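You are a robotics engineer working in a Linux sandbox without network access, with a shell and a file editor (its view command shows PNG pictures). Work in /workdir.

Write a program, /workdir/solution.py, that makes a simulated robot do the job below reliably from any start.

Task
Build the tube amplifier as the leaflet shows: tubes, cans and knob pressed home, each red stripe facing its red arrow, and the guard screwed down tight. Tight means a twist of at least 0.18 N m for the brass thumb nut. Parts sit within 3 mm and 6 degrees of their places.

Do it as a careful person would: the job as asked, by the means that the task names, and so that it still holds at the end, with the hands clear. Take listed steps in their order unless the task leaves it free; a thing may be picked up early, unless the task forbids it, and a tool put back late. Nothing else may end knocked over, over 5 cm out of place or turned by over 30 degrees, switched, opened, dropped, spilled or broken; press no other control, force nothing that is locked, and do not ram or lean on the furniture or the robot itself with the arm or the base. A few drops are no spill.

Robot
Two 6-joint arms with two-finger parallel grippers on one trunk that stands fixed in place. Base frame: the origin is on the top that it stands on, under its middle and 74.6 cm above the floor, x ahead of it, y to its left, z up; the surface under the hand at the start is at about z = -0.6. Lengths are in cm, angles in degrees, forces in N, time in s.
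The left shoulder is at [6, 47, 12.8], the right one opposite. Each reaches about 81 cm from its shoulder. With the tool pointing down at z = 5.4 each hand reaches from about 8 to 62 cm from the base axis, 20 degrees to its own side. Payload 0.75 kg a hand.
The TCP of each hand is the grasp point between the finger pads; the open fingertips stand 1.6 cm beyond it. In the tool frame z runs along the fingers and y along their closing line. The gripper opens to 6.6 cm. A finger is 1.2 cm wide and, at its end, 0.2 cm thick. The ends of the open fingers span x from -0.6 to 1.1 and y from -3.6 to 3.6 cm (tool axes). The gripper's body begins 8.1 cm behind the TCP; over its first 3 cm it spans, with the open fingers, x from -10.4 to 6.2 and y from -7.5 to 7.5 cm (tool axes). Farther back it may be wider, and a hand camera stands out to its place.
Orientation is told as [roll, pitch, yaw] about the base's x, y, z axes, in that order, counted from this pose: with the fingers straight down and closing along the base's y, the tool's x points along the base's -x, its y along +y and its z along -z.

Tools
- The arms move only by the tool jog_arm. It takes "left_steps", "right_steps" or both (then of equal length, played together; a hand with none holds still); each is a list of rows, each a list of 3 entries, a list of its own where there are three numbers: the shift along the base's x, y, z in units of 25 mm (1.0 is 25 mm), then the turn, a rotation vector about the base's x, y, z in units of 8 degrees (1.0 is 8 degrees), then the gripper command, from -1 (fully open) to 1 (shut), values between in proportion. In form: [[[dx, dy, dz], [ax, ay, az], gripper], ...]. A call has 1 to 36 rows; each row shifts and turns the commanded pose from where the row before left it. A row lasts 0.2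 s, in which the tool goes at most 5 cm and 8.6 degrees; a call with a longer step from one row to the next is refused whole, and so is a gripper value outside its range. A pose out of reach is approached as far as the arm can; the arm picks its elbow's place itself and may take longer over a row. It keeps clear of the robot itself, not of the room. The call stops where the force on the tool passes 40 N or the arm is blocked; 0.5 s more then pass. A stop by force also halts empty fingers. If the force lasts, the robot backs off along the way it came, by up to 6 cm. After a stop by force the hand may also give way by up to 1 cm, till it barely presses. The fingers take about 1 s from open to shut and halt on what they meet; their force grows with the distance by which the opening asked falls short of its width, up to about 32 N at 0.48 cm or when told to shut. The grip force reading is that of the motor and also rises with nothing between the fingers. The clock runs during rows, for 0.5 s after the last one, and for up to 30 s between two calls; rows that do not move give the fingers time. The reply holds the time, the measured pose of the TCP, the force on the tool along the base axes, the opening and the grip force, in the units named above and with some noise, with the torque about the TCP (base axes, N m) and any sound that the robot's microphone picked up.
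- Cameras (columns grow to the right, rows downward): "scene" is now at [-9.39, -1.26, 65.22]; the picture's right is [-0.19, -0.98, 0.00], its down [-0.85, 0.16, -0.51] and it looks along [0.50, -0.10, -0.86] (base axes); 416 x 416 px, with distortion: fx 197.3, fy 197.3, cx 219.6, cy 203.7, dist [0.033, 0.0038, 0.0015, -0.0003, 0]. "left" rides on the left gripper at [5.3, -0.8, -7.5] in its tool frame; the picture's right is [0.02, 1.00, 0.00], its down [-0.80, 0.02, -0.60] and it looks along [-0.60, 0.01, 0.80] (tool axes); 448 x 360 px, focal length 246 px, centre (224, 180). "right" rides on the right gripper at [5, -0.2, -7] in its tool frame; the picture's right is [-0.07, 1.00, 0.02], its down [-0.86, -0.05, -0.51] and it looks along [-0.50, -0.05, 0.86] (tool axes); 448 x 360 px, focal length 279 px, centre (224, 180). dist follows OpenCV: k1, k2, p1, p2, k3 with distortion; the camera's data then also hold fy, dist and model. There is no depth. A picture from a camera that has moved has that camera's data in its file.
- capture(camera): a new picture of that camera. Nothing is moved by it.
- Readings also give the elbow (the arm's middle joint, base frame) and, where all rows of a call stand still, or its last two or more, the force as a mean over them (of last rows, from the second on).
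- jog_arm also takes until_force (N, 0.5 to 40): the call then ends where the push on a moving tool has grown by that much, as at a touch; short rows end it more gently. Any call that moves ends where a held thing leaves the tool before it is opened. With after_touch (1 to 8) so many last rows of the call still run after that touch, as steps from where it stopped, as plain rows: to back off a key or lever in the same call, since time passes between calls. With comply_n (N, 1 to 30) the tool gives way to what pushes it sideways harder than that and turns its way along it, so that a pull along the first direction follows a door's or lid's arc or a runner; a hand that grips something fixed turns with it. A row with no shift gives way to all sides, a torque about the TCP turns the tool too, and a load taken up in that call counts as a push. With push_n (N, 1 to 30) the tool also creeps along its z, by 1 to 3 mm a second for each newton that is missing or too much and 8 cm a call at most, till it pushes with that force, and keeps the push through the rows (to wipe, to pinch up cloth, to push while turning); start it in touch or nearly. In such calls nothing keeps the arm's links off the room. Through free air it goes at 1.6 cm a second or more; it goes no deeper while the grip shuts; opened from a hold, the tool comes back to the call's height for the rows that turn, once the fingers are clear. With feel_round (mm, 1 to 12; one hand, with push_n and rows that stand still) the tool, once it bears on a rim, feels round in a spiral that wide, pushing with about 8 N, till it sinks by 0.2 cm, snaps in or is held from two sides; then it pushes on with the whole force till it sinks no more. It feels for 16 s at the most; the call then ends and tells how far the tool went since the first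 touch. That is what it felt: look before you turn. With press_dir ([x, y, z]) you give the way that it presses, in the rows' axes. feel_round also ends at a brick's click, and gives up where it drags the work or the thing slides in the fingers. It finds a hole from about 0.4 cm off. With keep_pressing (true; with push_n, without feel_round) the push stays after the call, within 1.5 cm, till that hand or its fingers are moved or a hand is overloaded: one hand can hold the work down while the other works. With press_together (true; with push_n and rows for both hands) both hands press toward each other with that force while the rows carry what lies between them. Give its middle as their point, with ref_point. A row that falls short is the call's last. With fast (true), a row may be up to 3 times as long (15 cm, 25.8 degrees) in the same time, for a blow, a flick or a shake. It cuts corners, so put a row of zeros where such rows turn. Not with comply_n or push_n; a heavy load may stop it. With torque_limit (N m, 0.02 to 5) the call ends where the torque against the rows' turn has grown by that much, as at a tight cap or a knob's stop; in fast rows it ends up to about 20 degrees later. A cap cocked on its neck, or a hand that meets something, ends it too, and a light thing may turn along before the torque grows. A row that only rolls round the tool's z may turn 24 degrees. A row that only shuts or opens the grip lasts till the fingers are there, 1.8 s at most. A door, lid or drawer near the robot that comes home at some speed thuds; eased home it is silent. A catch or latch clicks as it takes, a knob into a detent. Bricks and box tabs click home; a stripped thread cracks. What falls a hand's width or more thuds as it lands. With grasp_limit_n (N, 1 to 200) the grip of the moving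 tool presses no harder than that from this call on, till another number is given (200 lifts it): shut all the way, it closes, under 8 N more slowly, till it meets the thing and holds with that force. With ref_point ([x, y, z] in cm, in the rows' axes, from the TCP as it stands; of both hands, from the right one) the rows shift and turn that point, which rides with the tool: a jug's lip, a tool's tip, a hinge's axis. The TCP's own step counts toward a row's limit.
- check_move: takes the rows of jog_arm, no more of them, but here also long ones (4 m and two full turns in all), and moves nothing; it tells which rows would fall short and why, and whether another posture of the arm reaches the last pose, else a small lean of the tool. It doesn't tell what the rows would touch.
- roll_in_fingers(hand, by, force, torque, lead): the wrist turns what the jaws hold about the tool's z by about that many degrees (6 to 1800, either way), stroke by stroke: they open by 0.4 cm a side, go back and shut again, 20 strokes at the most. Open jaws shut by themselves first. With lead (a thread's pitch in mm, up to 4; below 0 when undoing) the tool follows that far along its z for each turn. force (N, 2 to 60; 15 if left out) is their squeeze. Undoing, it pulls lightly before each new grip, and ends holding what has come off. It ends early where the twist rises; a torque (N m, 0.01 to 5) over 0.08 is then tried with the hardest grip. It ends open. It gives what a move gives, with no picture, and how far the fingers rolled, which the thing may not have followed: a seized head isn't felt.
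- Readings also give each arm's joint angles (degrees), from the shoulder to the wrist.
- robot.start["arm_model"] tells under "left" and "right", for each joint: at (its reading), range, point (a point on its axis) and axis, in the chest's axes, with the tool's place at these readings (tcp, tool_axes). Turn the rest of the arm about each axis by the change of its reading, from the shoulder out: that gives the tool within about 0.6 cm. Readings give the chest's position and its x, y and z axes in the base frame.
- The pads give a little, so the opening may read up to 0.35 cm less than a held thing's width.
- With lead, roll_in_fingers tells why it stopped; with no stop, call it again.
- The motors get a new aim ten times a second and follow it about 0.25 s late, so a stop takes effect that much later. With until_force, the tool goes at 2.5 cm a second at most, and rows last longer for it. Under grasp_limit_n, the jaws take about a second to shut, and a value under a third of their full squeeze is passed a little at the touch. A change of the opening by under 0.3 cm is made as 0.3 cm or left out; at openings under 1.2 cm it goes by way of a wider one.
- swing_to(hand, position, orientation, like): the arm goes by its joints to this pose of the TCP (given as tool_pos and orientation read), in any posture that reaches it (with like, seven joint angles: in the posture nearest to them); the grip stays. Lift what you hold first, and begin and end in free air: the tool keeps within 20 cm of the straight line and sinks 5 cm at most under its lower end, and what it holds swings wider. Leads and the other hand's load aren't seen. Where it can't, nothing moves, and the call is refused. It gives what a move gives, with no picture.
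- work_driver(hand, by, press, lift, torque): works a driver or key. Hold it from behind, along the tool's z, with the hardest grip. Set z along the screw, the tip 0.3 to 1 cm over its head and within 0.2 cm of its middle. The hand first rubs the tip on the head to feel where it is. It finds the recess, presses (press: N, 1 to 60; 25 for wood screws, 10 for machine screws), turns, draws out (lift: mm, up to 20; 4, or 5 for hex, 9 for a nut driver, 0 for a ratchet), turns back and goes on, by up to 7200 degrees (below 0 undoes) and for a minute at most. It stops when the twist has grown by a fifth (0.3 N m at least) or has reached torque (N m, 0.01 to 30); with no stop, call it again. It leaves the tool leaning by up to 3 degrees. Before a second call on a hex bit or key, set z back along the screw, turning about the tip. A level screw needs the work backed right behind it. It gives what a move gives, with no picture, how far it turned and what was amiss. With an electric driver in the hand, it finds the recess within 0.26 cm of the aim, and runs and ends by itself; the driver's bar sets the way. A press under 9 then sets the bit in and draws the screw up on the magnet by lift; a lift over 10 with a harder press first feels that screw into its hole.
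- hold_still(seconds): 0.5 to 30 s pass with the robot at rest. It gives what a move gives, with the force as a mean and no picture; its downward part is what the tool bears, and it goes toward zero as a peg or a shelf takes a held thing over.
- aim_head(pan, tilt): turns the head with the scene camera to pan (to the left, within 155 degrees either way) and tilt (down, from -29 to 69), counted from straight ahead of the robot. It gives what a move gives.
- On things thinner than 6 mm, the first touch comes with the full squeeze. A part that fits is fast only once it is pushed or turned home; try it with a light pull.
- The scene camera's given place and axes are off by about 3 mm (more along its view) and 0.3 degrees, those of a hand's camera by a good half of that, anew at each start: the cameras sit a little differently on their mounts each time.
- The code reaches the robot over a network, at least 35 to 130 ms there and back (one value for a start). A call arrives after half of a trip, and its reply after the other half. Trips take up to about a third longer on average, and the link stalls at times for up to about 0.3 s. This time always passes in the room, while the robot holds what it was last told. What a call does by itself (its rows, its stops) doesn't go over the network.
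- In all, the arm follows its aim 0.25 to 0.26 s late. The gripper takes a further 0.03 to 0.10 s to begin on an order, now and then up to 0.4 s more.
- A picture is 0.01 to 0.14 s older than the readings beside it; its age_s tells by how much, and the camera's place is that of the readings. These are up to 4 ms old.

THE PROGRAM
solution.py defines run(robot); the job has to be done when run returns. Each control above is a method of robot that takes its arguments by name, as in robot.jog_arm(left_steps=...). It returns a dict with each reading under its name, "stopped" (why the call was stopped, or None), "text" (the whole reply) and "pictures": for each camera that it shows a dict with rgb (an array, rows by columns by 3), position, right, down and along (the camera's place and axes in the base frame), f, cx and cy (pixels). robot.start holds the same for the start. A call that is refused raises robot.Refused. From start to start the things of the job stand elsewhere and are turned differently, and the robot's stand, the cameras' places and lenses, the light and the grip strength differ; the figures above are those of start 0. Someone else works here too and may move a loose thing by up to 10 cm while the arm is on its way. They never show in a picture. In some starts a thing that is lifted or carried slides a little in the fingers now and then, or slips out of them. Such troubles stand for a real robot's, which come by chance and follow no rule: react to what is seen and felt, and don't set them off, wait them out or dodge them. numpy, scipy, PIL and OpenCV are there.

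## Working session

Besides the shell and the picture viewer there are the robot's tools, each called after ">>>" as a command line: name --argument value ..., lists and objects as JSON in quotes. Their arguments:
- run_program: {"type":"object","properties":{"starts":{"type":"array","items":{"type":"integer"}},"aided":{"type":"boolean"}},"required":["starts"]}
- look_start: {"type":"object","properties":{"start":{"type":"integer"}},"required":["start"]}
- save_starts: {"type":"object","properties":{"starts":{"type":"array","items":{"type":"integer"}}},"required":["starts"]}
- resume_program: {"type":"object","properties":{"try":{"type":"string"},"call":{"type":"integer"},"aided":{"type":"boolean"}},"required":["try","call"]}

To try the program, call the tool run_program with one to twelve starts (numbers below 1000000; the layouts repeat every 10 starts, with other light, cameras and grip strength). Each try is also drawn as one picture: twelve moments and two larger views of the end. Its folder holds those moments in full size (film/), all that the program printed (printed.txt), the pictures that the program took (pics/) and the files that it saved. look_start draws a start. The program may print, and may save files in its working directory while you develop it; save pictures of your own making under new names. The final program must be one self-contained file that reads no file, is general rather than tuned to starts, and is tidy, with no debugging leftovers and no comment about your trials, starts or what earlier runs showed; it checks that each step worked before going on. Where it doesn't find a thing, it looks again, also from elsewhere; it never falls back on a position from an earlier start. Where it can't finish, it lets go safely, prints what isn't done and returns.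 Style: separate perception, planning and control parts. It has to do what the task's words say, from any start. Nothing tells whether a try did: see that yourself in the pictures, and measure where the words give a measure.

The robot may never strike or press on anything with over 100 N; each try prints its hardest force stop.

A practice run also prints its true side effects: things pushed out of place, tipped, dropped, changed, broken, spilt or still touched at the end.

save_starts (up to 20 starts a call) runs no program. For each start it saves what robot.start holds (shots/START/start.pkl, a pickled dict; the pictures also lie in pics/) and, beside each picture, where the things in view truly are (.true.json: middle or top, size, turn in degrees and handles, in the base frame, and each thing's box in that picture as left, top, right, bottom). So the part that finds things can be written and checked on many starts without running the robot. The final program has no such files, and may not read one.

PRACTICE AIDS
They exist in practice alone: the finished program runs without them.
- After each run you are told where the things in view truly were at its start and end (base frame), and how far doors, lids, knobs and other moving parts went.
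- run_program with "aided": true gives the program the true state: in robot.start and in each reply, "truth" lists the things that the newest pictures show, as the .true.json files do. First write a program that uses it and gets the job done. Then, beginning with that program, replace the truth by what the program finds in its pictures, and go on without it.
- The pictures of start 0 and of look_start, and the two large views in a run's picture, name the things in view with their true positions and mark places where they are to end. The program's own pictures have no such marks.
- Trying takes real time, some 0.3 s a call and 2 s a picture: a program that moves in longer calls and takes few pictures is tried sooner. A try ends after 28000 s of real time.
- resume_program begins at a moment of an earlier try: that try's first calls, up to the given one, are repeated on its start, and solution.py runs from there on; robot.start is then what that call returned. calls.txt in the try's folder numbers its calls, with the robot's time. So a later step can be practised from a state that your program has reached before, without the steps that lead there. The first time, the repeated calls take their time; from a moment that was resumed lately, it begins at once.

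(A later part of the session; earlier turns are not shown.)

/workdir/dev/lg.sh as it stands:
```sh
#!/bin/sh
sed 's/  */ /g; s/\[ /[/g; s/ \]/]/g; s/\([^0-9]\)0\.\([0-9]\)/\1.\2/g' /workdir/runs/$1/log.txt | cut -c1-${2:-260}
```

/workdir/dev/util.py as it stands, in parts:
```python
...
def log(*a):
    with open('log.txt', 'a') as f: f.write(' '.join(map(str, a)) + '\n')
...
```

>>> run_program --starts '[20,21,22,24,25,26,27,28]' --aided true

```text
start 20: the program ran to its end; ended at 3098 s after 1478 calls; force stops 3, the hardest at 44 N; side effects: none; picture: runs/023_start20/film.png
truly, at the start (base frame, cm): amplifier chassis middle [41.1, -12.3, 8.8], turned 102.0 degrees; guard pillar middle [47.3, -33.2, 5.5], turned -23.0 degrees; guard pillar middle [49.8, -38.2, 5.5], turned 105.0 degrees; tube guard middle [28.2, -37.3, 2.0], turned 92.0 degrees; large vacuum tube middle [45.4, 13.1, 1.9], turned 160.0 degrees; large vacuum tube middle [41.4, 25.6, 1.9], turned -1.0 degrees; small vacuum tube middle [23.5, 0.7, 1.4], turned -48.0 degrees; small vacuum tube middle [18.9, 14.1, 0.4], turned 175.0 degrees; capacitor can middle [48.6, 7.9, 1.6], turned 26.0 degrees; capacitor can middle [24.8, -8.6, 1.6], turned 79.0 degrees; brass thumb nut middle [24.0, -43.5, 1.2], turned -147.0 degrees; brass thumb nut middle [20.5, -14.8, 0.2], turned -1.0 degrees; volume knob middle [15.7, 18.8, 0.3], turned 43.0 degrees; amplifier project board middle [38.1, -10.8, 0.9], turned -88.0 degrees; amplifier leaflet middle [66.6, 5.3, 12.3], turned -90.0 degrees
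truly, at the end (base frame, cm): amplifier chassis middle [41.0, -11.2, 8.8], turned 99.0 degrees; guard pillar middle [39.9, -0.7, 10.5], turned 98.0 degrees; guard pillar middle [43.1, -21.7, 10.5], turned 84.0 degrees; tube guard middle [41.6, -11.1, 15.8], turned 99.0 degrees; large vacuum tube middle [41.1, -8.4, 9.7], turned 103.0 degrees; large vacuum tube middle [42.0, -13.9, 9.7], turned 98.0 degrees; small vacuum tube middle [42.6, -18.2, 8.6], turned 149.0 degrees; small vacuum tube middle [40.4, -4.1, 8.6], turned -177.0 degrees; capacitor can middle [34.7, -3.7, 8.3], turned 111.0 degrees; capacitor can middle [37.3, -20.3, 8.3], turned -65.0 degrees; brass thumb nut middle [39.9, -0.6, 17.1], turned 179.0 degrees; brass thumb nut middle [43.2, -21.7, 16.9], turned -105.0 degrees; volume knob middle [46.9, -10.3, 6.5], turned 173.0 degrees; purple band t-shirt middle [30.9, 48.5, 3.8], its own corners (two of the hem, then the upper outer ends) [[17.9, 48.1, -0.1], [31.6, 51.0, -0.4], [21.1, 35.9, -0.5], [22.8, 54.6, -0.5]], the middle of its top edge [43.9, 46.1, -0.1], 13% lying open; duster middle [33.9, -66.9, 0.9], its own corners [[28.1, -65.1, 0.6], [29.0, -73.2, -0.5], [41.8, -60.1, -0.5], [36.3, -53.1, -0.3]], 32% lying open

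start 21: the program ran to its end; ended at 990 s after 412 calls; force stops 0; side effects: none; picture: runs/023_start21/film.png
truly, at the start (base frame, cm): amplifier chassis middle [37.2, 10.9, 9.0], turned 156.0 degrees; guard pillar middle [41.0, -14.2, 5.7], turned 109.0 degrees; guard pillar middle [45.6, -18.6, 5.7], turned -167.0 degrees; tube guard middle [23.6, -18.2, 2.2], turned 90.0 degrees; large vacuum tube middle [42.3, 25.3, 2.1], turned 79.0 degrees; large vacuum tube middle [40.3, 43.5, 2.1], turned -29.0 degrees; small vacuum tube middle [14.5, 30.4, 0.6], turned 51.0 degrees; small vacuum tube middle [23.8, 23.6, 1.6], turned -83.0 degrees; capacitor can middle [38.5, 36.8, 1.8], turned -142.0 degrees; capacitor can middle [15.6, 25.8, 0.7], turned 139.0 degrees; brass thumb nut middle [14.9, -22.4, 0.3], turned -30.0 degrees; brass thumb nut middle [31.4, -19.8, 1.3], turned -70.0 degrees; volume knob middle [13.3, 10.2, 0.4], turned 10.0 degrees; duster middle [28.4, -47.8, 1.0], its own corners [[22.7, -45.7, 0.7], [23.2, -53.9, -0.4], [36.5, -41.2, -0.4], [31.3, -34.0, -0.2]], 32% lying open; purple band t-shirt middle [29.4, 67.7, 3.9], its own corners (two of the hem, then the upper outer ends) [[16.4, 67.8, 0.0], [30.2, 70.2, -0.3], [19.2, 55.5, -0.4], [21.5, 74.1, -0.4]], the middle of its top edge [42.3, 64.8, 0.0], 13% lying open; amplifier leaflet middle [63.8, 24.4, 13.5], turned -91.0 degrees
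truly, at the end (base frame, cm): amplifier chassis middle [42.1, 14.8, 9.0], turned -177.0 degrees; guard pillar middle [41.0, -14.2, 5.7], turned 109.0 degrees; guard pillar middle [45.6, -18.6, 5.7], turned -167.0 degrees; tube guard middle [23.6, -18.2, 2.2], turned 90.0 degrees; large vacuum tube middle [42.3, 25.3, 2.1], turned 79.0 degrees; large vacuum tube middle [40.3, 43.5, 2.1], turned -29.0 degrees; small vacuum tube middle [14.4, 30.5, 0.6], turned 50.0 degrees; small vacuum tube middle [23.8, 23.6, 1.6], turned -83.0 degrees; capacitor can middle [50.2, 13.3, 6.7], turned 92.0 degrees; capacitor can middle [71.6, -7.5, 0.8], turned -19.0 degrees; brass thumb nut middle [14.9, -22.4, 0.3], turned -30.0 degrees; brass thumb nut middle [31.4, -19.8, 1.3], turned -70.0 degrees; volume knob middle [13.3, 10.2, 0.4], turned 10.0 degrees; duster middle [28.4, -47.8, 1.0], its own corners [[22.7, -45.7, 0.7], [23.2, -53.9, -0.4], [36.5, -41.2, -0.4], [31.3, -34.0, -0.2]], 32% lying open; purple band t-shirt middle [29.4, 67.7, 3.9], its own corners (two of the hem, then the upper outer ends) [[16.4, 67.8, 0.0], [30.2, 70.2, -0.3], [19.2, 55.5, -0.4], [21.5, 74.1, -0.4]], the middle of its top edge [42.3, 64.8, 0.0], 13% lying open

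start 22: the program ran to its end; ended at 5189 s after 2695 calls; force stops 7, the hardest at 49 N; side effects: none; picture: runs/023_start22/film.png
truly, at the start (base frame, cm): amplifier chassis middle [40.1, 6.3, 8.4], turned -95.0 degrees; guard pillar middle [42.8, -17.5, 5.3], turned 75.0 degrees; guard pillar middle [41.1, -22.3, 5.3], turned 106.0 degrees; tube guard middle [24.6, -18.3, 2.1], turned 86.0 degrees; large vacuum tube middle [44.3, 28.0, 1.9], turned -92.0 degrees; large vacuum tube middle [47.9, 36.9, 1.9], turned 128.0 degrees; small vacuum tube middle [20.5, 18.2, 0.8], turned -106.0 degrees; small vacuum tube middle [26.8, 18.9, 1.5], turned -173.0 degrees; capacitor can middle [42.2, 23.6, 1.7], turned -29.0 degrees; capacitor can middle [19.6, 26.8, 0.8], turned 109.0 degrees; brass thumb nut middle [15.3, 0.1, 0.3], turned 156.0 degrees; brass thumb nut middle [26.1, 1.9, 1.3], turned 44.0 degrees; volume knob middle [22.0, 6.0, 1.4], turned -142.0 degrees; amplifier project board middle [37.0, 5.2, 1.0], turned -95.0 degrees; amplifier leaflet middle [68.5, 19.4, 12.7], turned -95.0 degrees; purple band t-shirt middle [36.8, 64.9, 4.0], its own corners (two of the hem, then the upper outer ends) [[23.7, 66.1, 0.0], [37.7, 67.3, -0.2], [25.5, 53.6, -0.3], [29.4, 72.0, -0.3]], the middle of its top edge [49.3, 61.0, 0.1], 13% lying open
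truly, at the end (base frame, cm): amplifier chassis middle [40.1, 6.6, 8.4], turned -53.0 degrees; guard pillar middle [46.4, -0.9, 10.0], turned 55.0 degrees; guard pillar middle [33.7, 14.3, 10.0], turned 23.0 degrees; tube guard middle [41.5, 8.3, 13.0], turned 142.0 degrees; large vacuum tube middle [41.3, 4.2, 9.3], turned -49.0 degrees; large vacuum tube middle [38.2, 8.3, 9.3], turned -55.0 degrees; small vacuum tube middle [43.8, 1.0, 8.2], turned -143.0 degrees; small vacuum tube middle [35.7, 11.6, 8.2], turned -152.0 degrees; capacitor can middle [48.7, 3.2, 7.9], turned 94.0 degrees; brass thumb nut middle [15.3, 0.1, 0.3], turned 156.0 degrees; brass thumb nut middle [26.0, 1.9, 1.3], turned 44.0 degrees; volume knob middle [35.7, 3.2, 6.3], turned 142.0 degrees; duster middle [26.3, -50.0, 1.1], its own corners [[20.7, -47.5, 0.8], [20.6, -55.7, -0.3], [34.9, -44.2, -0.3], [30.2, -36.6, -0.2]], 32% lying open; purple band t-shirt middle [36.8, 64.9, 4.0], its own corners (two of the hem, then the upper outer ends) [[23.7, 66.1, 0.0], [37.7, 67.3, -0.2], [25.5, 53.6, -0.3], [29.4, 72.0, -0.3]], the middle of its top edge [49.3, 61.0, 0.1], 13% lying open

start 24: the program ran to its end; ended at 2034 s after 832 calls; force stops 1, the hardest at 40 N; side effects: none; picture: runs/023_start24/film.png
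truly, at the start (base frame, cm): amplifier chassis middle [40.2, 12.2, 8.4], turned -85.0 degrees; guard pillar middle [45.1, -14.6, 5.2], turned -15.0 degrees; guard pillar middle [43.5, -21.6, 5.2], turned -178.0 degrees; tube guard middle [26.5, -17.4, 1.8], turned 88.0 degrees; large vacuum tube middle [43.9, 31.0, 1.7], turned 31.0 degrees; large vacuum tube middle [41.0, 47.1, 1.6], turned 131.0 degrees; small vacuum tube middle [17.2, 19.8, 0.3], turned -140.0 degrees; small vacuum tube middle [15.2, 28.8, 0.3], turned -14.0 degrees; capacitor can middle [46.4, 35.9, 1.5], turned -68.0 degrees; capacitor can middle [18.1, 15.4, 0.5], turned -1.0 degrees; brass thumb nut middle [38.2, -28.1, 1.0], turned -40.0 degrees; brass thumb nut middle [32.1, -20.4, 1.0], turned 139.0 degrees; volume knob middle [24.0, 10.1, 1.1], turned 81.0 degrees; duster middle [30.9, -48.2, 0.8], its own corners [[25.2, -46.2, 0.5], [25.8, -54.3, -0.6], [39.0, -41.7, -0.6], [33.7, -34.5, -0.5]], 32% lying open; amplifier project board middle [36.9, 7.7, 0.7], turned -90.0 degrees
truly, at the end (base frame, cm): amplifier chassis middle [40.1, 11.9, 8.4], turned -87.0 degrees; guard pillar middle [45.1, -14.5, 5.2], turned -15.0 degrees; guard pillar middle [43.5, -21.5, 5.2], turned -178.0 degrees; tube guard middle [26.5, -17.3, 1.8], turned 88.0 degrees; large vacuum tube middle [43.9, 31.0, 1.7], turned 30.0 degrees; large vacuum tube middle [41.0, 47.3, 1.6], turned 133.0 degrees; small vacuum tube middle [17.2, 19.8, 0.3], turned -140.0 degrees; small vacuum tube middle [15.2, 28.8, 0.3], turned -14.0 degrees; capacitor can middle [48.3, -2.0, 3.0], turned 42.0 degrees; capacitor can middle [44.6, 20.3, 7.9], turned 21.0 degrees; brass thumb nut middle [38.2, -28.0, 1.0], turned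 -40.0 degrees; brass thumb nut middle [32.1, -20.4, 1.0], turned 139.0 degrees; volume knob middle [24.0, 10.1, 1.1], turned 81.0 degrees; duster middle [30.9, -48.2, 0.8], its own corners [[25.2, -46.2, 0.5], [25.8, -54.3, -0.6], [39.0, -41.7, -0.6], [33.7, -34.5, -0.5]], 32% lying open; purple band t-shirt middle [31.6, 67.2, 3.7], its own corners (two of the hem, then the upper outer ends) [[18.5, 67.3, -0.3], [32.4, 69.7, -0.5], [21.4, 55.0, -0.6], [23.7, 73.6, -0.6]], the middle of its top edge [44.4, 64.4, -0.2], 13% lying open

start 25: the program ran to its end; ended at 1117 s after 488 calls; force stops 4, the hardest at 50 N; side effects: none; picture: runs/023_start25/film.png
truly, at the start (base frame, cm): amplifier chassis middle [40.9, -8.7, 8.7], turned -86.0 degrees; guard pillar middle [46.6, -27.9, 5.4], turned -93.0 degrees; guard pillar middle [45.2, -37.8, 5.4], turned -92.0 degrees; tube guard middle [26.3, -33.8, 1.9], turned 90.0 degrees; large vacuum tube middle [43.8, 29.1, 1.8], turned -81.0 degrees; large vacuum tube middle [48.2, 13.3, 1.8], turned 85.0 degrees; small vacuum tube middle [19.0, 6.4, 0.8], turned -86.0 degrees; small vacuum tube middle [17.0, -9.4, 0.3], turned -76.0 degrees; capacitor can middle [42.9, 21.8, 1.5], turned 48.0 degrees; capacitor can middle [24.9, -9.3, 1.5], turned -101.0 degrees; brass thumb nut middle [17.9, -15.0, 0.1], turned -152.0 degrees; brass thumb nut middle [35.1, -40.6, 1.1], turned 2.0 degrees; volume knob middle [18.3, 3.2, 0.2], turned -13.0 degrees; amplifier project board middle [37.5, -7.7, 0.8], turned -90.0 degrees; amplifier leaflet middle [66.5, 11.6, 13.3], turned -89.0 degrees
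truly, at the end (base frame, cm): amplifier chassis middle [44.4, -10.9, 8.7], turned -102.0 degrees; guard pillar middle [46.5, -27.9, 5.4], turned -93.0 degrees; guard pillar middle [45.2, -37.8, 5.4], turned -92.0 degrees; tube guard middle [26.3, -33.7, 1.9], turned 90.0 degrees; large vacuum tube middle [43.7, 29.2, 1.8], turned -81.0 degrees; large vacuum tube middle [48.1, 13.3, 1.8], turned 85.0 degrees; small vacuum tube middle [18.9, 6.5, 0.7], turned -90.0 degrees; small vacuum tube middle [17.0, -9.4, 0.3], turned -76.0 degrees; capacitor can middle [50.1, -1.0, 6.5], turned 143.0 degrees; capacitor can middle [49.1, -5.8, 6.5], turned -103.0 degrees; brass thumb nut middle [17.9, -15.0, 0.1], turned -152.0 degrees; brass thumb nut middle [35.0, -40.6, 1.1], turned 2.0 degrees; volume knob middle [18.3, 3.2, 0.2], turned -13.0 degrees; purple band t-shirt middle [32.6, 51.8, 3.6], its own corners (two of the hem, then the upper outer ends) [[19.5, 51.9, -0.3], [33.4, 54.2, -0.6], [22.3, 39.6, -0.6], [24.7, 58.3, -0.6]], the middle of its top edge [45.4, 48.9, -0.2], 13% lying open; duster middle [31.1, -63.7, 0.8], its own corners [[25.4, -61.6, 0.5], [25.9, -69.7, -0.7], [39.2, -57.1, -0.7], [34.0, -49.9, -0.5]], 32% lying open

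start 26: the program ran to its end; ended at 2094 s after 847 calls; force stops 0; side effects: none; picture: runs/023_start26/film.png
truly, at the start (base frame, cm): amplifier chassis middle [44.0, 18.8, 9.0], turned -77.0 degrees; guard pillar middle [45.8, -5.1, 5.8], turned -138.0 degrees; guard pillar middle [43.5, -11.1, 5.8], turned 70.0 degrees; tube guard middle [23.8, -7.9, 2.4], turned -94.0 degrees; large vacuum tube middle [45.7, 42.5, 2.3], turned 171.0 degrees; large vacuum tube middle [51.6, 38.1, 2.3], turned -28.0 degrees; small vacuum tube middle [23.4, 37.7, 0.8], turned -167.0 degrees; small vacuum tube middle [18.1, 56.7, 0.8], turned -14.0 degrees; capacitor can middle [49.2, 50.1, 2.0], turned 66.0 degrees; capacitor can middle [23.2, 59.2, 1.0], turned 112.0 degrees; brass thumb nut middle [19.3, -8.6, 1.6], turned -132.0 degrees; brass thumb nut middle [24.0, 14.4, 1.6], turned -154.0 degrees; volume knob middle [19.7, 36.8, 0.7], turned -107.0 degrees; duster middle [25.6, -39.5, 1.3], its own corners [[20.1, -36.7, 1.1], [19.7, -44.9, -0.1], [34.4, -34.0, -0.1], [30.1, -26.2, 0.1]], 32% lying open; amplifier project board middle [38.5, 15.2, 1.3], turned -99.0 degrees
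truly, at the end (base frame, cm): amplifier chassis middle [44.0, 18.8, 9.0], turned -77.0 degrees; guard pillar middle [45.8, -5.1, 5.8], turned -138.0 degrees; guard pillar middle [43.5, -11.1, 5.8], turned 70.0 degrees; tube guard middle [23.8, -7.9, 2.4], turned -94.0 degrees; large vacuum tube middle [44.1, 16.1, 9.9], turned -78.0 degrees; large vacuum tube middle [42.9, 21.3, 9.9], turned -77.0 degrees; small vacuum tube middle [42.0, 25.5, 8.7], turned 136.0 degrees; small vacuum tube middle [10.8, 0.2, 2.9], turned -85.0 degrees; capacitor can middle [47.1, 27.9, 8.4], turned 33.0 degrees; capacitor can middle [50.7, 11.8, 8.5], turned -172.0 degrees; brass thumb nut middle [19.3, -8.6, 1.6], turned -132.0 degrees; brass thumb nut middle [24.0, 14.4, 1.6], turned -154.0 degrees; volume knob middle [19.7, 36.8, 0.7], turned -107.0 degrees; duster middle [25.6, -39.5, 1.3], its own corners [[20.1, -36.7, 1.1], [19.7, -44.9, -0.1], [34.4, -34.0, -0.1], [30.1, -26.2, 0.1]], 32% lying open; purple band t-shirt middle [41.0, 75.0, 4.2], its own corners (two of the hem, then the upper outer ends) [[28.0, 76.7, 0.3], [42.0, 77.3, 0.0], [29.2, 64.1, -0.1], [33.9, 82.3, -0.1]], the middle of its top edge [53.3, 70.5, 0.3], 13% lying open; amplifier project board middle [38.5, 15.2, 1.3], turned -99.0 degrees

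start 27: the program ran to its end; ended at 2880 s after 1068 calls; force stops 0; side effects: none; picture: runs/023_start27/film.png
truly, at the start (base frame, cm): amplifier chassis middle [39.6, 7.5, 8.4], turned -88.0 degrees; guard pillar middle [46.5, -17.7, 5.3], turned -43.0 degrees; guard pillar middle [44.4, -21.4, 5.3], turned 165.0 degrees; tube guard middle [27.7, -18.6, 2.0], turned 91.0 degrees; large vacuum tube middle [44.7, 42.8, 1.8], turned -6.0 degrees; large vacuum tube middle [36.8, 31.6, 5.0], turned 45.0 degrees; small vacuum tube middle [12.0, 24.5, 0.5], turned 2.0 degrees; small vacuum tube middle [21.3, 5.5, 1.0], turned -142.0 degrees; capacitor can middle [44.2, 32.2, 1.6], turned -136.0 degrees; capacitor can middle [18.9, 9.8, 0.7], turned -129.0 degrees; brass thumb nut middle [18.4, -23.3, 0.3], turned 5.0 degrees; brass thumb nut middle [20.6, -5.0, 0.3], turned -40.0 degrees; volume knob middle [22.5, 41.9, 0.9], turned -41.0 degrees; duster middle [31.5, -50.3, 1.0], its own corners [[25.8, -48.2, 0.7], [26.3, -56.4, -0.4], [39.7, -43.8, -0.4], [34.5, -36.6, -0.2]], 32% lying open; purple band t-shirt middle [33.9, 65.1, 3.9], its own corners (two of the hem, then the upper outer ends) [[20.8, 65.3, 0.0], [34.7, 67.6, -0.3], [23.4, 53.0, -0.4], [26.0, 71.7, -0.4]], the middle of its top edge [46.7, 62.1, 0.0], 13% lying open; amplifier leaflet middle [68.2, 25.0, 12.7], turned -91.0 degrees
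truly, at the end (base frame, cm): amplifier chassis middle [39.7, 7.3, 8.4], turned -88.0 degrees; guard pillar middle [46.5, -17.7, 5.3], turned -43.0 degrees; guard pillar middle [44.4, -21.4, 5.3], turned 165.0 degrees; tube guard middle [27.7, -18.6, 2.0], turned 91.0 degrees; large vacuum tube middle [44.7, 42.8, 1.8], turned -6.0 degrees; large vacuum tube middle [36.8, 31.6, 5.0], turned 45.0 degrees; small vacuum tube middle [12.0, 24.5, 0.5], turned 2.0 degrees; small vacuum tube middle [21.2, 5.5, 1.0], turned -142.0 degrees; capacitor can middle [44.9, 0.0, 8.0], turned -91.0 degrees; capacitor can middle [44.2, 15.4, 7.9], turned -76.0 degrees; brass thumb nut middle [18.4, -23.3, 0.3], turned 5.0 degrees; brass thumb nut middle [20.6, -5.0, 0.3], turned -40.0 degrees; volume knob middle [22.5, 41.9, 0.9], turned -41.0 degrees; duster middle [31.5, -50.3, 1.0], its own corners [[25.8, -48.2, 0.7], [26.3, -56.4, -0.4], [39.7, -43.8, -0.4], [34.5, -36.6, -0.2]], 32% lying open; purple band t-shirt middle [33.9, 65.1, 3.9], its own corners (two of the hem, then the upper outer ends) [[20.8, 65.3, 0.0], [34.7, 67.6, -0.3], [23.4, 53.0, -0.4], [26.0, 71.7, -0.4]], the middle of its top edge [46.7, 62.1, 0.0], 13% lying open

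start 28: the program ran to its end; ended at 4646 s after 2424 calls; force stops 0; side effects: none; picture: runs/023_start28/film.png
truly, at the start (base frame, cm): amplifier chassis middle [42.5, 6.3, 8.8], turned 104.0 degrees; guard pillar middle [48.2, -17.3, 5.6], turned -92.0 degrees; guard pillar middle [46.4, -23.6, 5.6], turned 92.0 degrees; tube guard middle [28.3, -23.7, 2.2], turned 93.0 degrees; large vacuum tube middle [40.4, 28.4, 2.1], turned 159.0 degrees; large vacuum tube middle [42.6, 36.8, 2.1], turned 171.0 degrees; small vacuum tube middle [23.8, 16.1, 1.6], turned -112.0 degrees; small vacuum tube middle [19.1, 20.6, 1.1], turned -32.0 degrees; capacitor can middle [34.7, 22.7, 3.8], turned -25.0 degrees; capacitor can middle [17.2, 34.5, 0.8], turned -110.0 degrees; brass thumb nut middle [39.9, -18.0, 1.3], turned 167.0 degrees; brass thumb nut middle [33.2, -33.5, 1.3], turned 33.0 degrees; volume knob middle [15.4, 25.6, 0.5], turned -108.0 degrees; duster middle [34.3, -53.7, 1.1], its own corners [[28.4, -51.9, 0.8], [29.4, -60.0, -0.3], [42.0, -46.8, -0.3], [36.4, -39.8, -0.2]], 32% lying open; amplifier project board middle [37.7, 2.5, 1.1], turned -87.0 degrees; purple band t-shirt middle [29.6, 61.7, 4.0], its own corners (two of the hem, then the upper outer ends) [[16.6, 61.1, 0.0], [30.3, 64.2, -0.2], [19.9, 49.0, -0.3], [21.4, 67.7, -0.3]], the middle of its top edge [42.6, 59.4, 0.1], 13% lying open
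truly, at the end (base frame, cm): amplifier chassis middle [42.4, 6.7, 8.8], turned 103.0 degrees; guard pillar middle [40.4, 17.0, 10.4], turned 110.0 degrees; guard pillar middle [45.2, -3.4, 10.4], turned -81.0 degrees; tube guard middle [42.9, 6.8, 15.7], turned 103.0 degrees; large vacuum tube middle [42.2, 9.5, 9.7], turned 103.0 degrees; large vacuum tube middle [43.4, 4.2, 9.7], turned 106.0 degrees; small vacuum tube middle [44.4, 0.0, 8.6], turned 158.0 degrees; small vacuum tube middle [41.3, 13.6, 8.6], turned 47.0 degrees; capacitor can middle [39.3, -2.4, 8.3], turned 175.0 degrees; capacitor can middle [35.6, 13.6, 8.3], turned -36.0 degrees; brass thumb nut middle [24.2, -0.3, 1.3], turned 135.0 degrees; brass thumb nut middle [47.8, -2.0, 6.2], turned -147.0 degrees; volume knob middle [48.0, 8.0, 6.6], turned -45.0 degrees; duster middle [34.3, -53.7, 1.1], its own corners [[28.4, -51.9, 0.8], [29.4, -60.0, -0.3], [42.0, -46.8, -0.3], [36.4, -39.8, -0.2]], 32% lying open; purple band t-shirt middle [29.6, 61.7, 4.0], its own corners (two of the hem, then the upper outer ends) [[16.6, 61.1, 0.0], [30.3, 64.2, -0.2], [19.9, 49.0, -0.3], [21.4, 67.7, -0.3]], the middle of its top edge [42.6, 59.4, 0.1], 13% lying open
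```

```bash
cd /workdir; cat > dev/sb.sh <<'EOF'
#!/bin/sh
for d in /workdir/runs/$1_start*; do echo "--- $(basename $d)"; grep -E '^(==|SETBACK|END|Trace|rss)' $d/log.txt | sed "s/'//g; s/^SETBACK/  !/; s/^== \(.*\) \([0-9]*\) \([0-9]*\)\.[0-9] \([0-9]*\)$/\1@\2,\3s/; s/thumb //; s/ tube//; s/ by//" | awk '/^  !/{printf "\n%s\n",$0; next}{printf "%s | ",$0}' | grep -v '^$' | cut -c1-${2:-330}; done
EOF
chmod +x dev/sb.sh; dev/sb.sh 023
```

```text
--- 023_start20
can C1@66,150s | can C2@167,376s | large V2@251,544s | large V3@322,708s | small V1@387,855s | small V4@453,1004s | knob@521,1140s | pillar V1@637,1335s | pillar V4@692,1444s | 
  ! 730 91 the pillar V4 did not go in [insert, enter]
  ! 757 96 the pillar V4 did not go in [insert, enter]
guard@827,1723s | nut V1@890,1830s | nut V4@1082,2292s | 
  ! 1241 134 the nut V4 is not home [secure]
  ! 1260 140 the nut has slipped from the right hand [insert, line_up, reach, travel, follow, send, read]
  ! 1276 145 the right arm could not go straight to its goal [bring, pick_up, glide]
  ! 1302 148 the nut has slipped from the right hand [insert, enter, feel, dip, follow, send, read]
  ! 1425 150 the nut V4 is not home [secure]
  ! 1477 152 the nut V4 is not home [secure]
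END 1478 3098.2 [nut V4] | rss 365 cpu 110 | 
--- 023_start21
can C1@69,164s | 
  ! 160 12 the can has slipped from the left hand [insert, bear_down, rock, send, read]
  ! 275 24 the chassis was not in its place [secure, press_home, press_top, as_seen]
  ! 310 24 the chassis was not in its place [secure, press_home, press_top, as_seen]
  ! 343 24 the chassis was not in its place [secure, press_home, press_top, as_seen]
  ! 378 24 the chassis was not in its place [secure, press_home, press_top, as_seen]
  ! 412 24 the chassis was not in its place [secure, press_home, press_top, as_seen]
END 412 989.6 [can C1, can C2, large V2, large tube V3, small tube V1, small tube V4, knob, pillar V1, pillar by V4, guard, nut by V1, thumb nut by V4] | rss 366 cpu 77 | 
--- 023_start22
can C1@71,178s | can C2@176,414s | 
  ! 292 29 the can C2 is not home [secure]
  ! 338 37 the can C2 is not home [secure]
  ! 368 43 the can C2 is not in its seat [secure, press_home, rests_well]
  ! 410 53 the left arm found no free way [bring, examine, reach, travel]
  ! 481 64 the right arm found no free way [insert, line_up, reach, travel]
large V2@618,1303s | large V3@680,1426s | small V1@800,1722s | small V4@863,1851s | 
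  ! 973 148 no hold was found for the small V4 [bring]
  ! 1048 156 the left arm could not go straight to its goal [secure, press_home, press_top, back_off, glide]
knob@1048,2283s | 
  ! 1244 162 the knob did not go in [insert, enter]
pillar V1@1320,2673s | 
  ! 1401 175 the pillar V1 is not home [secure]
pillar V4@1409,2838s | 
  ! 1519 189 the pillar V4 is not in its seat [secure, rests_well]
  ! 1536 194 the fingers did not shut on the pillar [bring, pick_up, grasp]
guard@1585,3166s | 
  ! 1795 210 the guard did not go in [insert, enter]
  ! 1984 213 the guard did not go in [insert, enter]
  ! 2208 221 the guard is not in its seat [secure, rests_well]
  ! 2400 227 no guard was found [bring, pick_up, choose]
  ! 2534 229 no guard was found [bring, pick_up, choose]
  ! 2695 229 no guard was found [bring, pick_up, choose]
END 2695 5188.9 [guard, nut V1, thumb nut by V4] | rss 449 cpu 362 | 
--- 023_start24
can C1@70,161s | can C2@184,422s | 
  ! 296 30 the can C2 is not in its seat [secure, press_home, rests_well]
  ! 447 34 no can was found [bring, pick_up, choose]
  ! 613 34 no can was found [bring, pick_up, choose]
  ! 775 34 no can was found [bring, pick_up, choose]
  ! 827 39 no hand can get at the can [bring, pick_up]
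  ! 831 41 no hand can get at the can [bring, pick_up]
END 832 2034.2 [can C2, large V2, large tube V3, small tube V1, small tube V4, knob, pillar V1, pillar by V4, guard, nut by V1, thumb nut by V4] | rss 425 cpu 691 | 
--- 023_start25
can C1@72,180s | 
  ! 150 11 the can C1 is not in its seat [secure, press_home, rests_well]
  ! 209 19 the can C1 is not in its seat [secure, press_home, rests_well]
  ! 359 31 the chassis was not in its place [secure, press_home, press_top, as_seen]
  ! 400 31 the chassis was not in its place [secure, press_home, press_top, as_seen]
  ! 438 31 the chassis was not in its place [secure, press_home, press_top, as_seen]
  ! 487 33 the can C1 is not in its seat [secure, press_home, rests_well]
END 488 1117.3 [can C1, can C2, large V2, large tube V3, small tube V1, small tube V4, knob, pillar V1, pillar by V4, guard, nut by V1, thumb nut by V4] | rss 389 cpu 82 | 
--- 023_start26
can C1@72,181s | can C2@166,404s | large V2@252,580s | large V3@334,766s | 
  ! 379 57 the stripe of the large was not seen [bring, examine]
  ! 412 69 the stripe of the large was not seen [bring, examine]
small V1@524,1288s | 
  ! 571 101 the left arm found no free way [insert, line_up, reach, travel]
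  ! 581 105 the left arm found no free way [insert, line_up, reach, travel]
small V4@673,1649s | 
  ! 831 119 the left arm found no free way [bring, pick_up, choose, confirm, views_round, vantage, travel]
  ! 834 119 the left arm found no free way [bring, pick_up, choose, confirm, views_round, vantage, travel]
  ! 837 119 the left arm found no free way [bring, pick_up, choose, confirm, views_round, vantage, travel]
  ! 840 119 the left arm found no free way [bring, pick_up, choose, confirm, views_round, vantage, travel]
  ! 843 119 the left arm found no free way [bring, pick_up, choose, confirm, views_round, vantage, travel]
  ! 846 119 the left arm found no free way [bring, pick_up, choose, confirm, views_round, vantage, travel]
END 847 2094.1 [small V4, knob, pillar V1, pillar by V4, guard, nut by V1, thumb nut by V4] | rss 414 cpu 262 | 
--- 023_start27
can C1@68,166s | can C2@144,363s | 
  ! 206 20 the can has slipped from the right hand [insert, bear_down, rock, send, read]
  ! 380 22 no can was found [bring, pick_up, choose]
  ! 548 22 no can was found [bring, pick_up, choose]
  ! 713 22 no can was found [bring, pick_up, choose]
  ! 891 24 no can was found [bring, pick_up, choose]
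  ! 1067 26 no can was found [bring, pick_up, choose]
END 1068 2879.6 [can C2, large V2, large tube V3, small tube V1, small tube V4, knob, pillar V1, pillar by V4, guard, nut by V1, thumb nut by V4] | rss 440 cpu 1115 | 
--- 023_start28
can C1@69,158s | 
  ! 130 6 the can has slipped from the left hand [insert, bear_down, rock, send, read]
  ! 235 17 the can C1 is not in its seat [secure, press_home, rests_well]
can C2@323,687s | large V2@532,1223s | large V3@621,1398s | small V1@704,1594s | small V4@894,1959s | knob@968,2116s | pillar V1@1030,2218s | 
  ! 1205 109 the pillar V1 did not go in [insert, enter]
pillar V4@1274,2672s | 
  ! 1285 127 the pillar has slipped from the right hand [bring, pick_up, glide, follow, send, read]
guard@1397,2956s | 
  ! 1410 143 the fingers did not shut on the guard [bring, pick_up, grasp]
  ! 1469 152 the guard is not in its seat [secure, rests_well]
nut V1@1477,3115s | 
  ! 1554 162 the nut V1 is not home [secure]
  ! 1793 174 the nut V1 did not go in [insert, enter]
  ! 2016 180 the nut V1 did not go in [insert, enter]
  ! 2205 183 the nut V1 did not go in [insert, enter]
  ! 2378 189 the nut V1 is not home [secure]
  ! 2423 198 the nut has slipped from the right hand [bring, pick_up, glide, follow, send, read]
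END 2424 4646.3 [nut V1, thumb nut by V4] | rss 427 cpu 320 | 
```

```bash
cd /workdir && for s in 20 21 22 24 25 26 27 28; do echo "--- $s"; dev/lg.sh 023_start$s 170 | awk '/^== can C1/,/^== large/' | grep -E "^ ?(==|unrocked|pushed|released|pressed|misfit|top|SETB)" | sed 's/\[.secure.*//; s/\[.insert.*//' | head -22 | tr '\n' ';' | sed 's/==/\n==/g'; echo; done
```

```text
--- 20

== can C1 66 150.2 0; unrocked T[0. .1 -0.] t0 y-164; pushed [-.18 -.19 -.84] T[0. .1 .1] t0 y-164; released T[0. .1 .1] t0 y-164; misfit [.43 .05 6.08] T[0. .1 .1] t0 y-164; top right 0@[-.0,-.0,5.8]; unrocked T[0. .1 .1] t0 y-164; pressed T[0. .1 .1] t1 y-164; misfit [.07 .09 1.79] T[0. .1 .1] t1 y-164;
== can C2 167 376.3 13; unrocked T[0. -.1 .1] t2 y14; pushed [-.12 -.25 -.82] T[0. 0. .1] t0 y12; released T[0. 0. .1] t0 y12; misfit [.1 .04 1.06] T[0. 0. .1] t0 y12;
== large tube V2 251 544.0 24;
--- 21

== can C1 69 164.8 0; unrocked T[0. 0. -0.] t0 y94;SETBACK 160 12 the can has slipped from the left hand ; unrocked T[.1 -.1 1.1] t3 y72; pushed [.24 -.16 -.43] T[.2 -.3 1.1] t9 y72; released T[.9 2.8 -1.6] t90 y-97; top left 10@[.1,.2,5.9]; unrocked T[.9 2.8 -1.6] t90 y-97; pressed T[1.3 3.7 -1.6] t90 y-95; top left 10@[.1,.2,5.9];SETBACK 275 24 the chassis was not in its place ; top left 10@[.1,.2,5.9]; unrocked T[.6 3.2 -1.6] t90 y-95; pressed T[1. 3.8 -1.7] t90 y-95; top left 10@[.1,.2,5.9];SETBACK 310 24 the chassis was not in its place ; top left 10@[.1,.2,5.9]; unrocked T[.3 3.2 -1.7] t90 y-95; pressed T[.6 4.1 -1.6] t90 y-92; top left 10@[.1,.2,5.9];SETBACK 343 24 the chassis was not in its place ; top left 10@[.1,.1,5.9];
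--- 22

== can C1 71 178.6 0; unrocked T[.1 -0. .1] t0 y120; pushed [-.18 .2 -.78] T[-0. -0. .1] t0 y120; released T[-0. -0. .1] t0 y120; misfit [.04 .11 1.04] T[-0. -0. .1] t0 y120;
== can C2 176 414.4 14; unrocked T[-.1 -.1 .1] t1 y17; pushed [-.96 -.5 -.91] T[-.3 -.2 .2] t7 y18; released T[-.3 -.2 .2] t6 y18; misfit [.16 .32 6.22] T[-.3 -.2 .2] t6 y18; top right 15@[.1,.2,5.5]; unrocked T[-.1 -.4 .2] t8 y17; pressed T[-.1 -.4 .2] t8 y17; misfit [.23 .37 6.44] T[-.1 -.4 .2] t8 y17; top right 15@[.1,.2,5.5]; unrocked T[-.1 -.3 .2] t7 y17; pressed T[-.1 -.3 .2] t7 y17; misfit [.2 .35 5.97] T[-.1 -.3 .2] t7 y17;SETBACK 292 29 the can C2 is not home ; misfit [.2 .38 6.6] T[-.1 -.3 .2] t7 y17; top right 15@[.1,.2,5.5]; unrocked T[-.1 -.2 .2] t6 y17;
--- 24

== can C1 70 161.2 0; unrocked T[-0. .1 0.] t0 y107; pushed [-.18 .11 -1.75] T[-0. .1 0.] t0 y108; released T[-0. .1 0.] t0 y108; misfit [.19 -.14 1.09] T[-0. .1 0.] t0 y108;
== can C2 184 422.3 19; unrocked T[.1 -.7 .2] t18 y59; pushed [2.27 -5.72 -6.32] T[2.4 -5.5 -3.6] t156 y123; released T[2.4 -6.7 -4.9] t180 y126; top left 10@[.1,-.2,5.7]; unrocked T[2.4 -6.7 -4.9] t180 y126; pressed T[2.4 -6.6 -4.9] t180 y127; top left 10@[.1,-.2,5.7]; unrocked T[2.4 -6.6 -4.9] t180 y127; pressed T[2.5 -6.2 -4.9] t180 y129;SETBACK 296 30 the can C2 is not in its seat ;SETBACK 447 34 no can was found ['bring', 'pick_up', 'choose'];SETBACK 613 34 no can was found ['bring', 'pick_up', 'choose'];SETBACK 775 34 no can was found ['bring', 'pick_up', 'choose'];SETBACK 827 39 no hand can get at the can ['bring', 'pick_up'];SETBACK 831 41 no hand can get at the can ['bring', 'pick_up'];
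--- 25

== can C1 72 180.3 0; unrocked T[.1 .4 .1] t8 y-76; pushed [-.19 1.07 -1.11] T[-0. .2 .1] t5 y-76; released T[-0. .2 .1] t5 y-76;SETBACK 150 11 the can C1 is not in its seat ; misfit [.22 .26 4.65] T[-0. .2 .1] t5 y-76; top left 15@[.1,-.3,5.8]; unrocked T[-.1 .3 .1] t7 y-76; pressed T[.1 .5 .2] t12 y-77; misfit [.2 .29 14.46] T[.1 .5 .2] t12 y-77; top left 15@[.1,-.3,5.8]; unrocked T[-0. .7 .2] t15 y-78; pressed T[-4. -2.3 -1.5] t95 y-140;SETBACK 209 19 the can C1 is not in its seat ; unrocked T[.2 -.2 .4] t48 y-98; pushed [-.49 -1.39 -2.89] T[-.1 -3.1 -1.7] t90 y3; released T[.1 -3.6 -1.7] t90 y2; top right 10@[.1,.1,5.8];SETBACK 359 31 the chassis was not in its place ; top right 10@[.1,.1,5.8]; unrocked T[-.4 -3.5 -1.7] t90 y2; pressed T[-2.6 1.4 -1.7] t90 y81;
--- 26

== can C1 72 181.6 0; unrocked T[-.1 .1 -0.] t0 y110; pushed [-.33 .23 -1.68] T[-.1 .1 -0.] t1 y110; released T[-.1 .1 -0.] t0 y110; misfit [.1 .17 .59] T[-.1 .1 -0.] t0 y110;
== can C2 166 404.2 14; unrocked T[-0. 0. -0.] t0 y-93; pushed [-.37 .46 -1.76] T[.1 -.1 .1] t3 y-95; released T[.1 -.1 .1] t3 y-95; misfit [.17 .28 3.65] T[.1 -.1 .1] t3 y-95;
== large tube V2 252 580.7 28;
--- 27

== can C1 68 166.4 0; unrocked T[-0. -.1 0.] t2 y12; pushed [-.2 .13 -1.34] T[-0. -0. 0.] t0 y12; released T[-0. -0. 0.] t0 y12; misfit [.03 .28 .93] T[-0. -0. 0.] t0 y12;
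== can C2 144 363.9 11; unrocked T[-.1 -.4 .1] t8 y-10;SETBACK 206 20 the can has slipped from the right hand ;SETBACK 380 22 no can was found ['bring', 'pick_up', 'choose'];SETBACK 548 22 no can was found ['bring', 'pick_up', 'choose'];SETBACK 713 22 no can was found ['bring', 'pick_up', 'choose'];SETBACK 891 24 no can was found ['bring', 'pick_up', 'choose'];SETBACK 1067 26 no can was found ['bring', 'pick_up', 'choose'];
--- 28

== can C1 69 158.3 0; unrocked T[-0. .1 .1] t4 y-109;SETBACK 130 6 the can has slipped from the left hand ; unrocked T[-.3 1.5 -.1] t56 y86; pushed [.12 -0. -.55] T[-.3 1.5 -.1] t56 y86; released T[2.6 1.4 -1.6] t90 y-94; top right 5@[-.1,-.1,5.7]; unrocked T[2.6 1.4 -1.6] t90 y-94; pressed T[2.6 1.4 -1.6] t90 y-94; top right 5@[-.1,-.1,5.7]; unrocked T[2.6 1.4 -1.6] t90 y-94; pressed T[2.6 1.4 -1.6] t90 y-94;SETBACK 235 17 the can C1 is not in its seat ; unrocked T[-.1 0. .1] t0 y72; pushed [-.61 1.14 -2.15] T[-.1 0. .1] t0 y72; released T[-.1 0. .1] t0 y72; misfit [.45 .1 .55] T[-.1 0. .1] t0 y72;
== can C2 323 687.1 30; unrocked T[-0. .1 .1] t1 y-140; pushed [-.27 .26 -1.26] T[-0. .1 .1] t1 y-139; released T[-0. .1 .1] t1 y-139; misfit [.03 -.02 1.33] T[-0. .1 .1] t1 y-139;
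```

```bash
cd /workdir && f(){ echo "--- $1 $2"; dev/lg.sh 023_start$1 200 | awk "/^== can $2/,/^ released|^SETB/" | grep -v -E "confirm|take|shut| at |chassis" | tail -${3:-11}; }; f 24 C2 14; f 27 C2; f 25 C1; f 22 C2 7; f 21 C1 5; f 28 C1 5; f 26 C1 6
```

```text
--- 24 C2
 pass 7.1 36@[.0,.0,3.7] [29.15 17.71 12.03]
 hold 52 [.06 .01 -.01 .01 -.01 -.02] .33 .32 2 err [.1 0. 0. -1.3] [.1 .1 -0. -1.3]
 hold 55 [-.03 -.04 .04 .3 -.04 -.24] 1.11 1.11 2 err [0. 0. -0. .2] [0. -.1 0. -.1]
 seating cost 4.4
 hover T[.5 -0. 1.2] t0 y55
 dip 0:-8/2 0:-4/12 0:41/5 1:39/5 0:41/15 0:40/17 2:41/22 8:43/19 i 3 [15. 14. 15.]
 rim [.68 -.04 .92] T[.7 -0. .8] t1 y56
 hover T[.1 .2 1.4] t1 y55
 dip 0:38/19 0:59/16 1:63/10 3:74/8 5:95/10 7:101/24 i 0 [-5. -4. 10.]
 felt .44 [.04 -.26 .48] T[0. -0. .4] t3 y56
 dip 0:1/1 0:2/12 2:2/13 5:3/3 9:14/9 12:29/40 18:36/44 23:91/89 i 3 [4. 11. 25.]
 unrocked T[.1 -.7 .2] t18 y59
 pushed [2.27 -5.72 -6.32] T[2.4 -5.5 -3.6] t156 y123
 released T[2.4 -6.7 -4.9] t180 y126
--- 27 C2
 seating cost 1.3
 hover T[.6 .2 1.3] t0 y-9
 dip 0:50/2 4:55/2 7:55/3 i -3 [3. 5. 11.]
 rim [.68 .18 1.17] T[.6 .2 .8] t0 y-9
 hover T[-.1 .1 1.1] t1 y-9
 dip 0:31/6 1:41/5 3:56/5 6:58/3 6:58/9 i 0 [-14. -13. 1.]
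 felt .22 [.04 -.14 .96] T[-.1 -0. .6] t1 y-9
 dip 0:1/2 0:5/13 4:16/19 7:17/19 14:30/9 18:71/50 23:72/50 i -1 [-9. -5. 17.]
 unrocked T[-.1 -.4 .1] t8 y-10
 # 206 jog_arm 490.2 stopped in row 15 (right hand): the held thing left the tool; the commanded pose is now the measured one
SETBACK 206 20 the can has slipped from the right hand ['insert', 'bear_down', 'rock', 'send', 'read']
--- 25 C1
 seating cost 1.3
 hover T[.7 .1 1.7] t2 y-72
 dip 0:14/10 0:70/17 0:83/23 0:90/28 1:91/27 3:91/27 6:92/26 8:92/25 i 1 [9. -11. 16.]
 rim [.68 -.14 .68] T[.7 -.1 .9] t1 y-73
 hover T[.1 -.1 1.3] t2 y-73
 dip 0:19/10 0:18/12 1:54/14 2:69/16 4:76/17 6:78/18 i 4 [-5. 4. 7.]
 felt .33 [-.08 .16 .35] T[.1 .1 .5] t1 y-73
 dip 0:1/1 0:1/1 1:5/4 3:6/4 6:10/3 9:19/14 13:36/36 18:60/43 22:79/46 i 4 [7. -11. 25.]
 unrocked T[.1 .4 .1] t8 y-76
 pushed [-.19 1.07 -1.11] T[-0. .2 .1] t5 y-76
 released T[-0. .2 .1] t5 y-76
--- 22 C2
 dip 0:10/6 0:46/9 2:47/16 4:62/7 5:68/4 7:74/3 i -2 [4. 5. 13.]
 felt .29 [-.02 -.04 .89] T[-0. -.1 .6] t0 y14
 dip 0:3/8 3:8/16 6:8/14 8:9/3 11:14/8 15:55/8 snap i 1 [2. 1. 16.]
 dip 0:1/15 3:2/12 6:2/13 10:2/9 15:3/8 17:2/8 24:26/5 i 1 [7. 6. 24.]
 unrocked T[-.1 -.1 .1] t1 y17
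 pushed [-.96 -.5 -.91] T[-.3 -.2 .2] t7 y18
 released T[-.3 -.2 .2] t6 y18
--- 21 C1
 dip 0:-0/2 0:-1/3 2:0/3 3:0/3 6:26/2 9:41/3 snap i 4 [-7. 11. 8.]
 dip 0:-1/0 2:-1/1 5:0/1 10:1/1 14:4/2 20:24/7 23:35/11 i 1 [6. -3. 21.]
 unrocked T[0. 0. -0.] t0 y94
 # 160 jog_arm 389.4 stopped in row 11 (left hand): the held thing left the tool; the commanded pose is now the measured one
SETBACK 160 12 the can has slipped from the left hand ['insert', 'bear_down', 'rock', 'send', 'read']
--- 28 C1
 dip 0:0/1 0:2/6 3:11/4 6:11/2 9:17/16 13:24/27 16:92/24 snap i 2 [6. -10. 21.]
 dip 0:-1/2 0:-2/3 3:0/1 7:1/1 12:1/3 16:9/10 20:56/30 i 2 [6. -12. 20.]
 unrocked T[-0. .1 .1] t4 y-109
 # 130 jog_arm 295.7 stopped in row 15 (left hand): the held thing left the tool; the commanded pose is now the measured one
SETBACK 130 6 the can has slipped from the left hand ['insert', 'bear_down', 'rock', 'send', 'read']
--- 26 C1
 felt .3 [0. -.01 .71] T[-.1 -0. .6] t1 y110
 dip 0:-1/1 3:-1/1 6:-1/1 11:11/2 17:17/4 17:70/6 snap i 4 [8. -4. 20.]
 dip 0:-0/1 2:0/1 6:-0/1 11:-0/2 17:3/2 21:32/2 20:55/3 i 4 [4. -2. 23.]
 unrocked T[-.1 .1 -0.] t0 y110
 pushed [-.33 .23 -1.68] T[-.1 .1 -0.] t1 y110
 released T[-.1 .1 -0.] t0 y110
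```

```bash
cd /workdir && for s in 20 22 26 28; do echo "--- $s"; dev/lg.sh 023_start$s 250 | awk '/^== large tube V2/,/^== pillar/' | awk '/^ dip/{d=$0; sub(/ i .*/,"",d); n=split(d,a," "); d=a[n-2]" "a[n-1]" "a[n]} /^ felt/{f++} /^==/{printf "\n%s %s:",$2,$4} /^ released/{printf " f%d %s %s;",f,d,$0; f=0} /^ top/{printf "%s %s",$1,substr($3,1,3)} /^ pressed/{printf " %s %s;",d,$0} /^SETB/{printf " !%s",$2}' | sed 's/ released//g; s/ pressed//g'; echo; done
```

```text
--- 20

large V2: f1 10:35/4 17:46/17 snap  T[.1 0. -0.] t0 y-1;
large V3: f1 0:11/4 2:25/9 snap  T[-0. -0. -0.] t0 y3;
small V1: f1 13:31/5 19:39/4 snap  T[-0. .1 .1] t0 y50;
small V4: f1 9:20/6 14:28/3 snap  T[0. 0. .1] t0 y84;
knob 1140.0: f4 9:21/5 14:31/10 snap  T[-0. 0. -.1] t0 y74;
pillar V1:
--- 22

large V2: f1 3:4/12 6:16/17 snap  T[-0. 0. .1] t0 y-2;
large V3: f1 3:48/1 5:61/13 snap  T[-0. -.1 .1] t0 y4;
small V1: f1 6:23/11 9:34/10 snap  T[.1 0. .1] t0 y-99;
small V4: !973 f1  dip 0:24/3  T[-.1 0. .2] t0 y-96;top 15@ !1048
knob 2283.2: !1244 f19 10:10/4 15:18/6 snap  T[-0. .1 0.] t0 y-165;
pillar V1:
--- 26

large V2: f1 7:10/3 10:21/8 snap  T[0. -0. 0.] t0 y0;
large V3: !379 !412 f1 14:10/4 18:21/4 snap  T[0. 0. 0.] t0 y-1;
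small V1: !571 !581 f1 6:15/7 10:27/3 snap  T[-.1 0. -0.] t0 y-147;
small V4: !831 !834 !837 !840 !843 !846
--- 28

large V2: f3 14:12/31 21:21/15 snap  T[0. 0. 0.] t0 y3;
large V3: f1 7:-1/4 11:11/6 snap  T[-.1 .1 0.] t0 y0;
small V1: f9 6:6/8 15:19/20 snap  T[0. .1 .1] t0 y55;
small V4: f1 6:16/4 10:22/19 snap  T[-0. 0. .1] t0 y-56;
knob 2116.2: f3 9:2/9 13:9/2 snap  T[.1 .1 -0.] t0 y-148;
pillar V1:
```

```bash
cd /workdir && for s in 20 22 28; do echo "--- $s"; dev/lg.sh 023_start$s 250 | awk '/^== pillar by V1/,/^== guard/' | awk '/^==/{printf "\n%s %s:",$2,$4} /^ pick/{printf " P%s%s",$3,$4} /^ hover/{printf " h%s",substr($0,9)} /^ felt/{printf " f%s,%s;",$2,$(NF-1)} /^ hold/{printf " H(%s|%s)",$7,$NF} /^ (released|misfit|pushed)/{printf "%s;",$0} /^SETB/{printf " !%s\n",$2}' | sed 's/ y-\?[0-9]*//g'; echo; done
```

```text
--- 20

pillar V1: Pright45@[.0,.1,3.4] H(1.71|.8]) h[-.1 .1 12.3] t2 f1.73,t2; H(-1.59|2.4]) pushed [-0. -.16 .12] T[-0. -0. -0.] t0; released T[-0. .1 -0.] t0; misfit [.13 -.02 .58] T[-0. .1 -0.] t0;
pillar V4: Pright45@[.0,.1,6.4] H(-.07|-.5]) h[-0. -.1 12.2] t1 f2.16,t4; H(5.02|-.7]) !730
 H(-.22|-.6]) h[-0. -.2 12.1] t1 f1.47,t5; H(6.69|-0.]) !757
 Pleft45@[-.1,.0,3.4] H(.52|-.5]) h[-0. .1 12.3] t1 f1.42,t7; H(-1.27|-6.6]) pushed [-.04 .05 .03] T[-0. 0. -0.] t0; released T[-0. 0. -0.] t0; misfit [.06 -.1 .57] T[-0. 0. -0.] t0;
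guard 1723.3:
--- 22

pillar V1: Pright60@[-.0,.1,3.2] H(-1.32|-.3]) h[.5 .6 11.6] t3 f-.31,t4; h[.7 .5 11.2] t4 f-.28,t6; h[.4 .3 11.4] t6 f1.69,t4; H(-.67|-1.8]) pushed [-.29 -.17 .27] T[.1 .1 0.] t0; released T[.1 .2 0.] t0; misfit [.58 .05 5.11] T[.1 .2 0.] t0; !1401
 misfit [.56 -.16 2.67] T[.1 .2 0.] t0;
pillar V4: Pright45@[-.0,.1,3.2] H(-.89|-.2]) h[.4 .2 11.4] t1 f-.2,t1; h[.4 .4 11.4] t1 f-.18,t1; h[.4 -.1 11.4] t1 f-.19,t0; h[.3 .4 11.7] t1 f-.18,t1; h[.6 -0. 11.5] t0 f-.19,t0; h[.2 .1 11.6] t1 f.9,t2; h[.5 .2 11.2] t0 f1.67,t2; H(.08|.8]) pushed [1.12 -1.05 .14] T[1.5 -.8 0.] t0; released T[1.1 -1.1 0.] t0; !1519
 Pright45@[-.1,-.0,3.2] !1536
 Pright45@[-.0,-.1,3.2] H(.14|-.7]) h[.8 .1 11.5] t1 f1.57,t3; H(.17|-.4]) pushed [-.37 .3 .43] T[.3 .6 .3] t0; released T[.3 .6 0.] t0; misfit [.37 .18 .39] T[.3 .6 0.] t0;
guard 3166.1:
--- 28

pillar V1: Pright45@[.0,.1,3.3] H(-.36|-1.4]) h[.1 -.6 11.6] t2 f-.34,t8; h[.1 -.8 11.7] t10 f-.42,t10; h[-.2 -1. 11.7] t10 f.4,t20; h[-.3 -1.1 11.5] t21 f-.48,t22; h[-.1 -1.4 11.5] t22 f-.4,t23; h[-.4 -1.4 11.6] t23 f-.34,t22; h[0. -1.2 11.6] t22 f-.29,t28; h[-.1 -1.2 11.5] t29 f.41,t29; h[-.4 -2.1 11.5] t32 f-.19,t35; h[-.5 -1.5 11.4] t36 f.74,t36; h[-.7 -2.2 11.6] t38 f.3,t46; h[-.3 -2.6 11.] t48 f1.5,t46; H(-20.93|-26.3]) !1205
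 H(-17.17|4.5]) H(-.66|7.8]) H(-.55|-.5]) H(-.06|-.5]) h[0. -.1 11.7] t1 f1.43,t4; H(-1.37|-2.5]) pushed [0. -.02 .63] T[0. -0. .2] t0; released T[0. -0. -.1] t0; misfit [.28 .42 .44] T[0. -0. -.1] t0;
pillar V4: Pright26@[-.0,-.0,9.2] !1285
 Pright26@[-.0,-.0,9.2] H(-2.68|-1.5]) H(1.14|-.1]) h[-.4 -.2 11.7] t176 f1.44,t176; H(-3.01|0.]) pushed [.2 .11 .38] T[-.2 0. -.1] t180; released T[-.2 0. -.1] t180; misfit [.2 -.17 .53] T[-.2 0. -.1] t180;
guard 2956.5:
```

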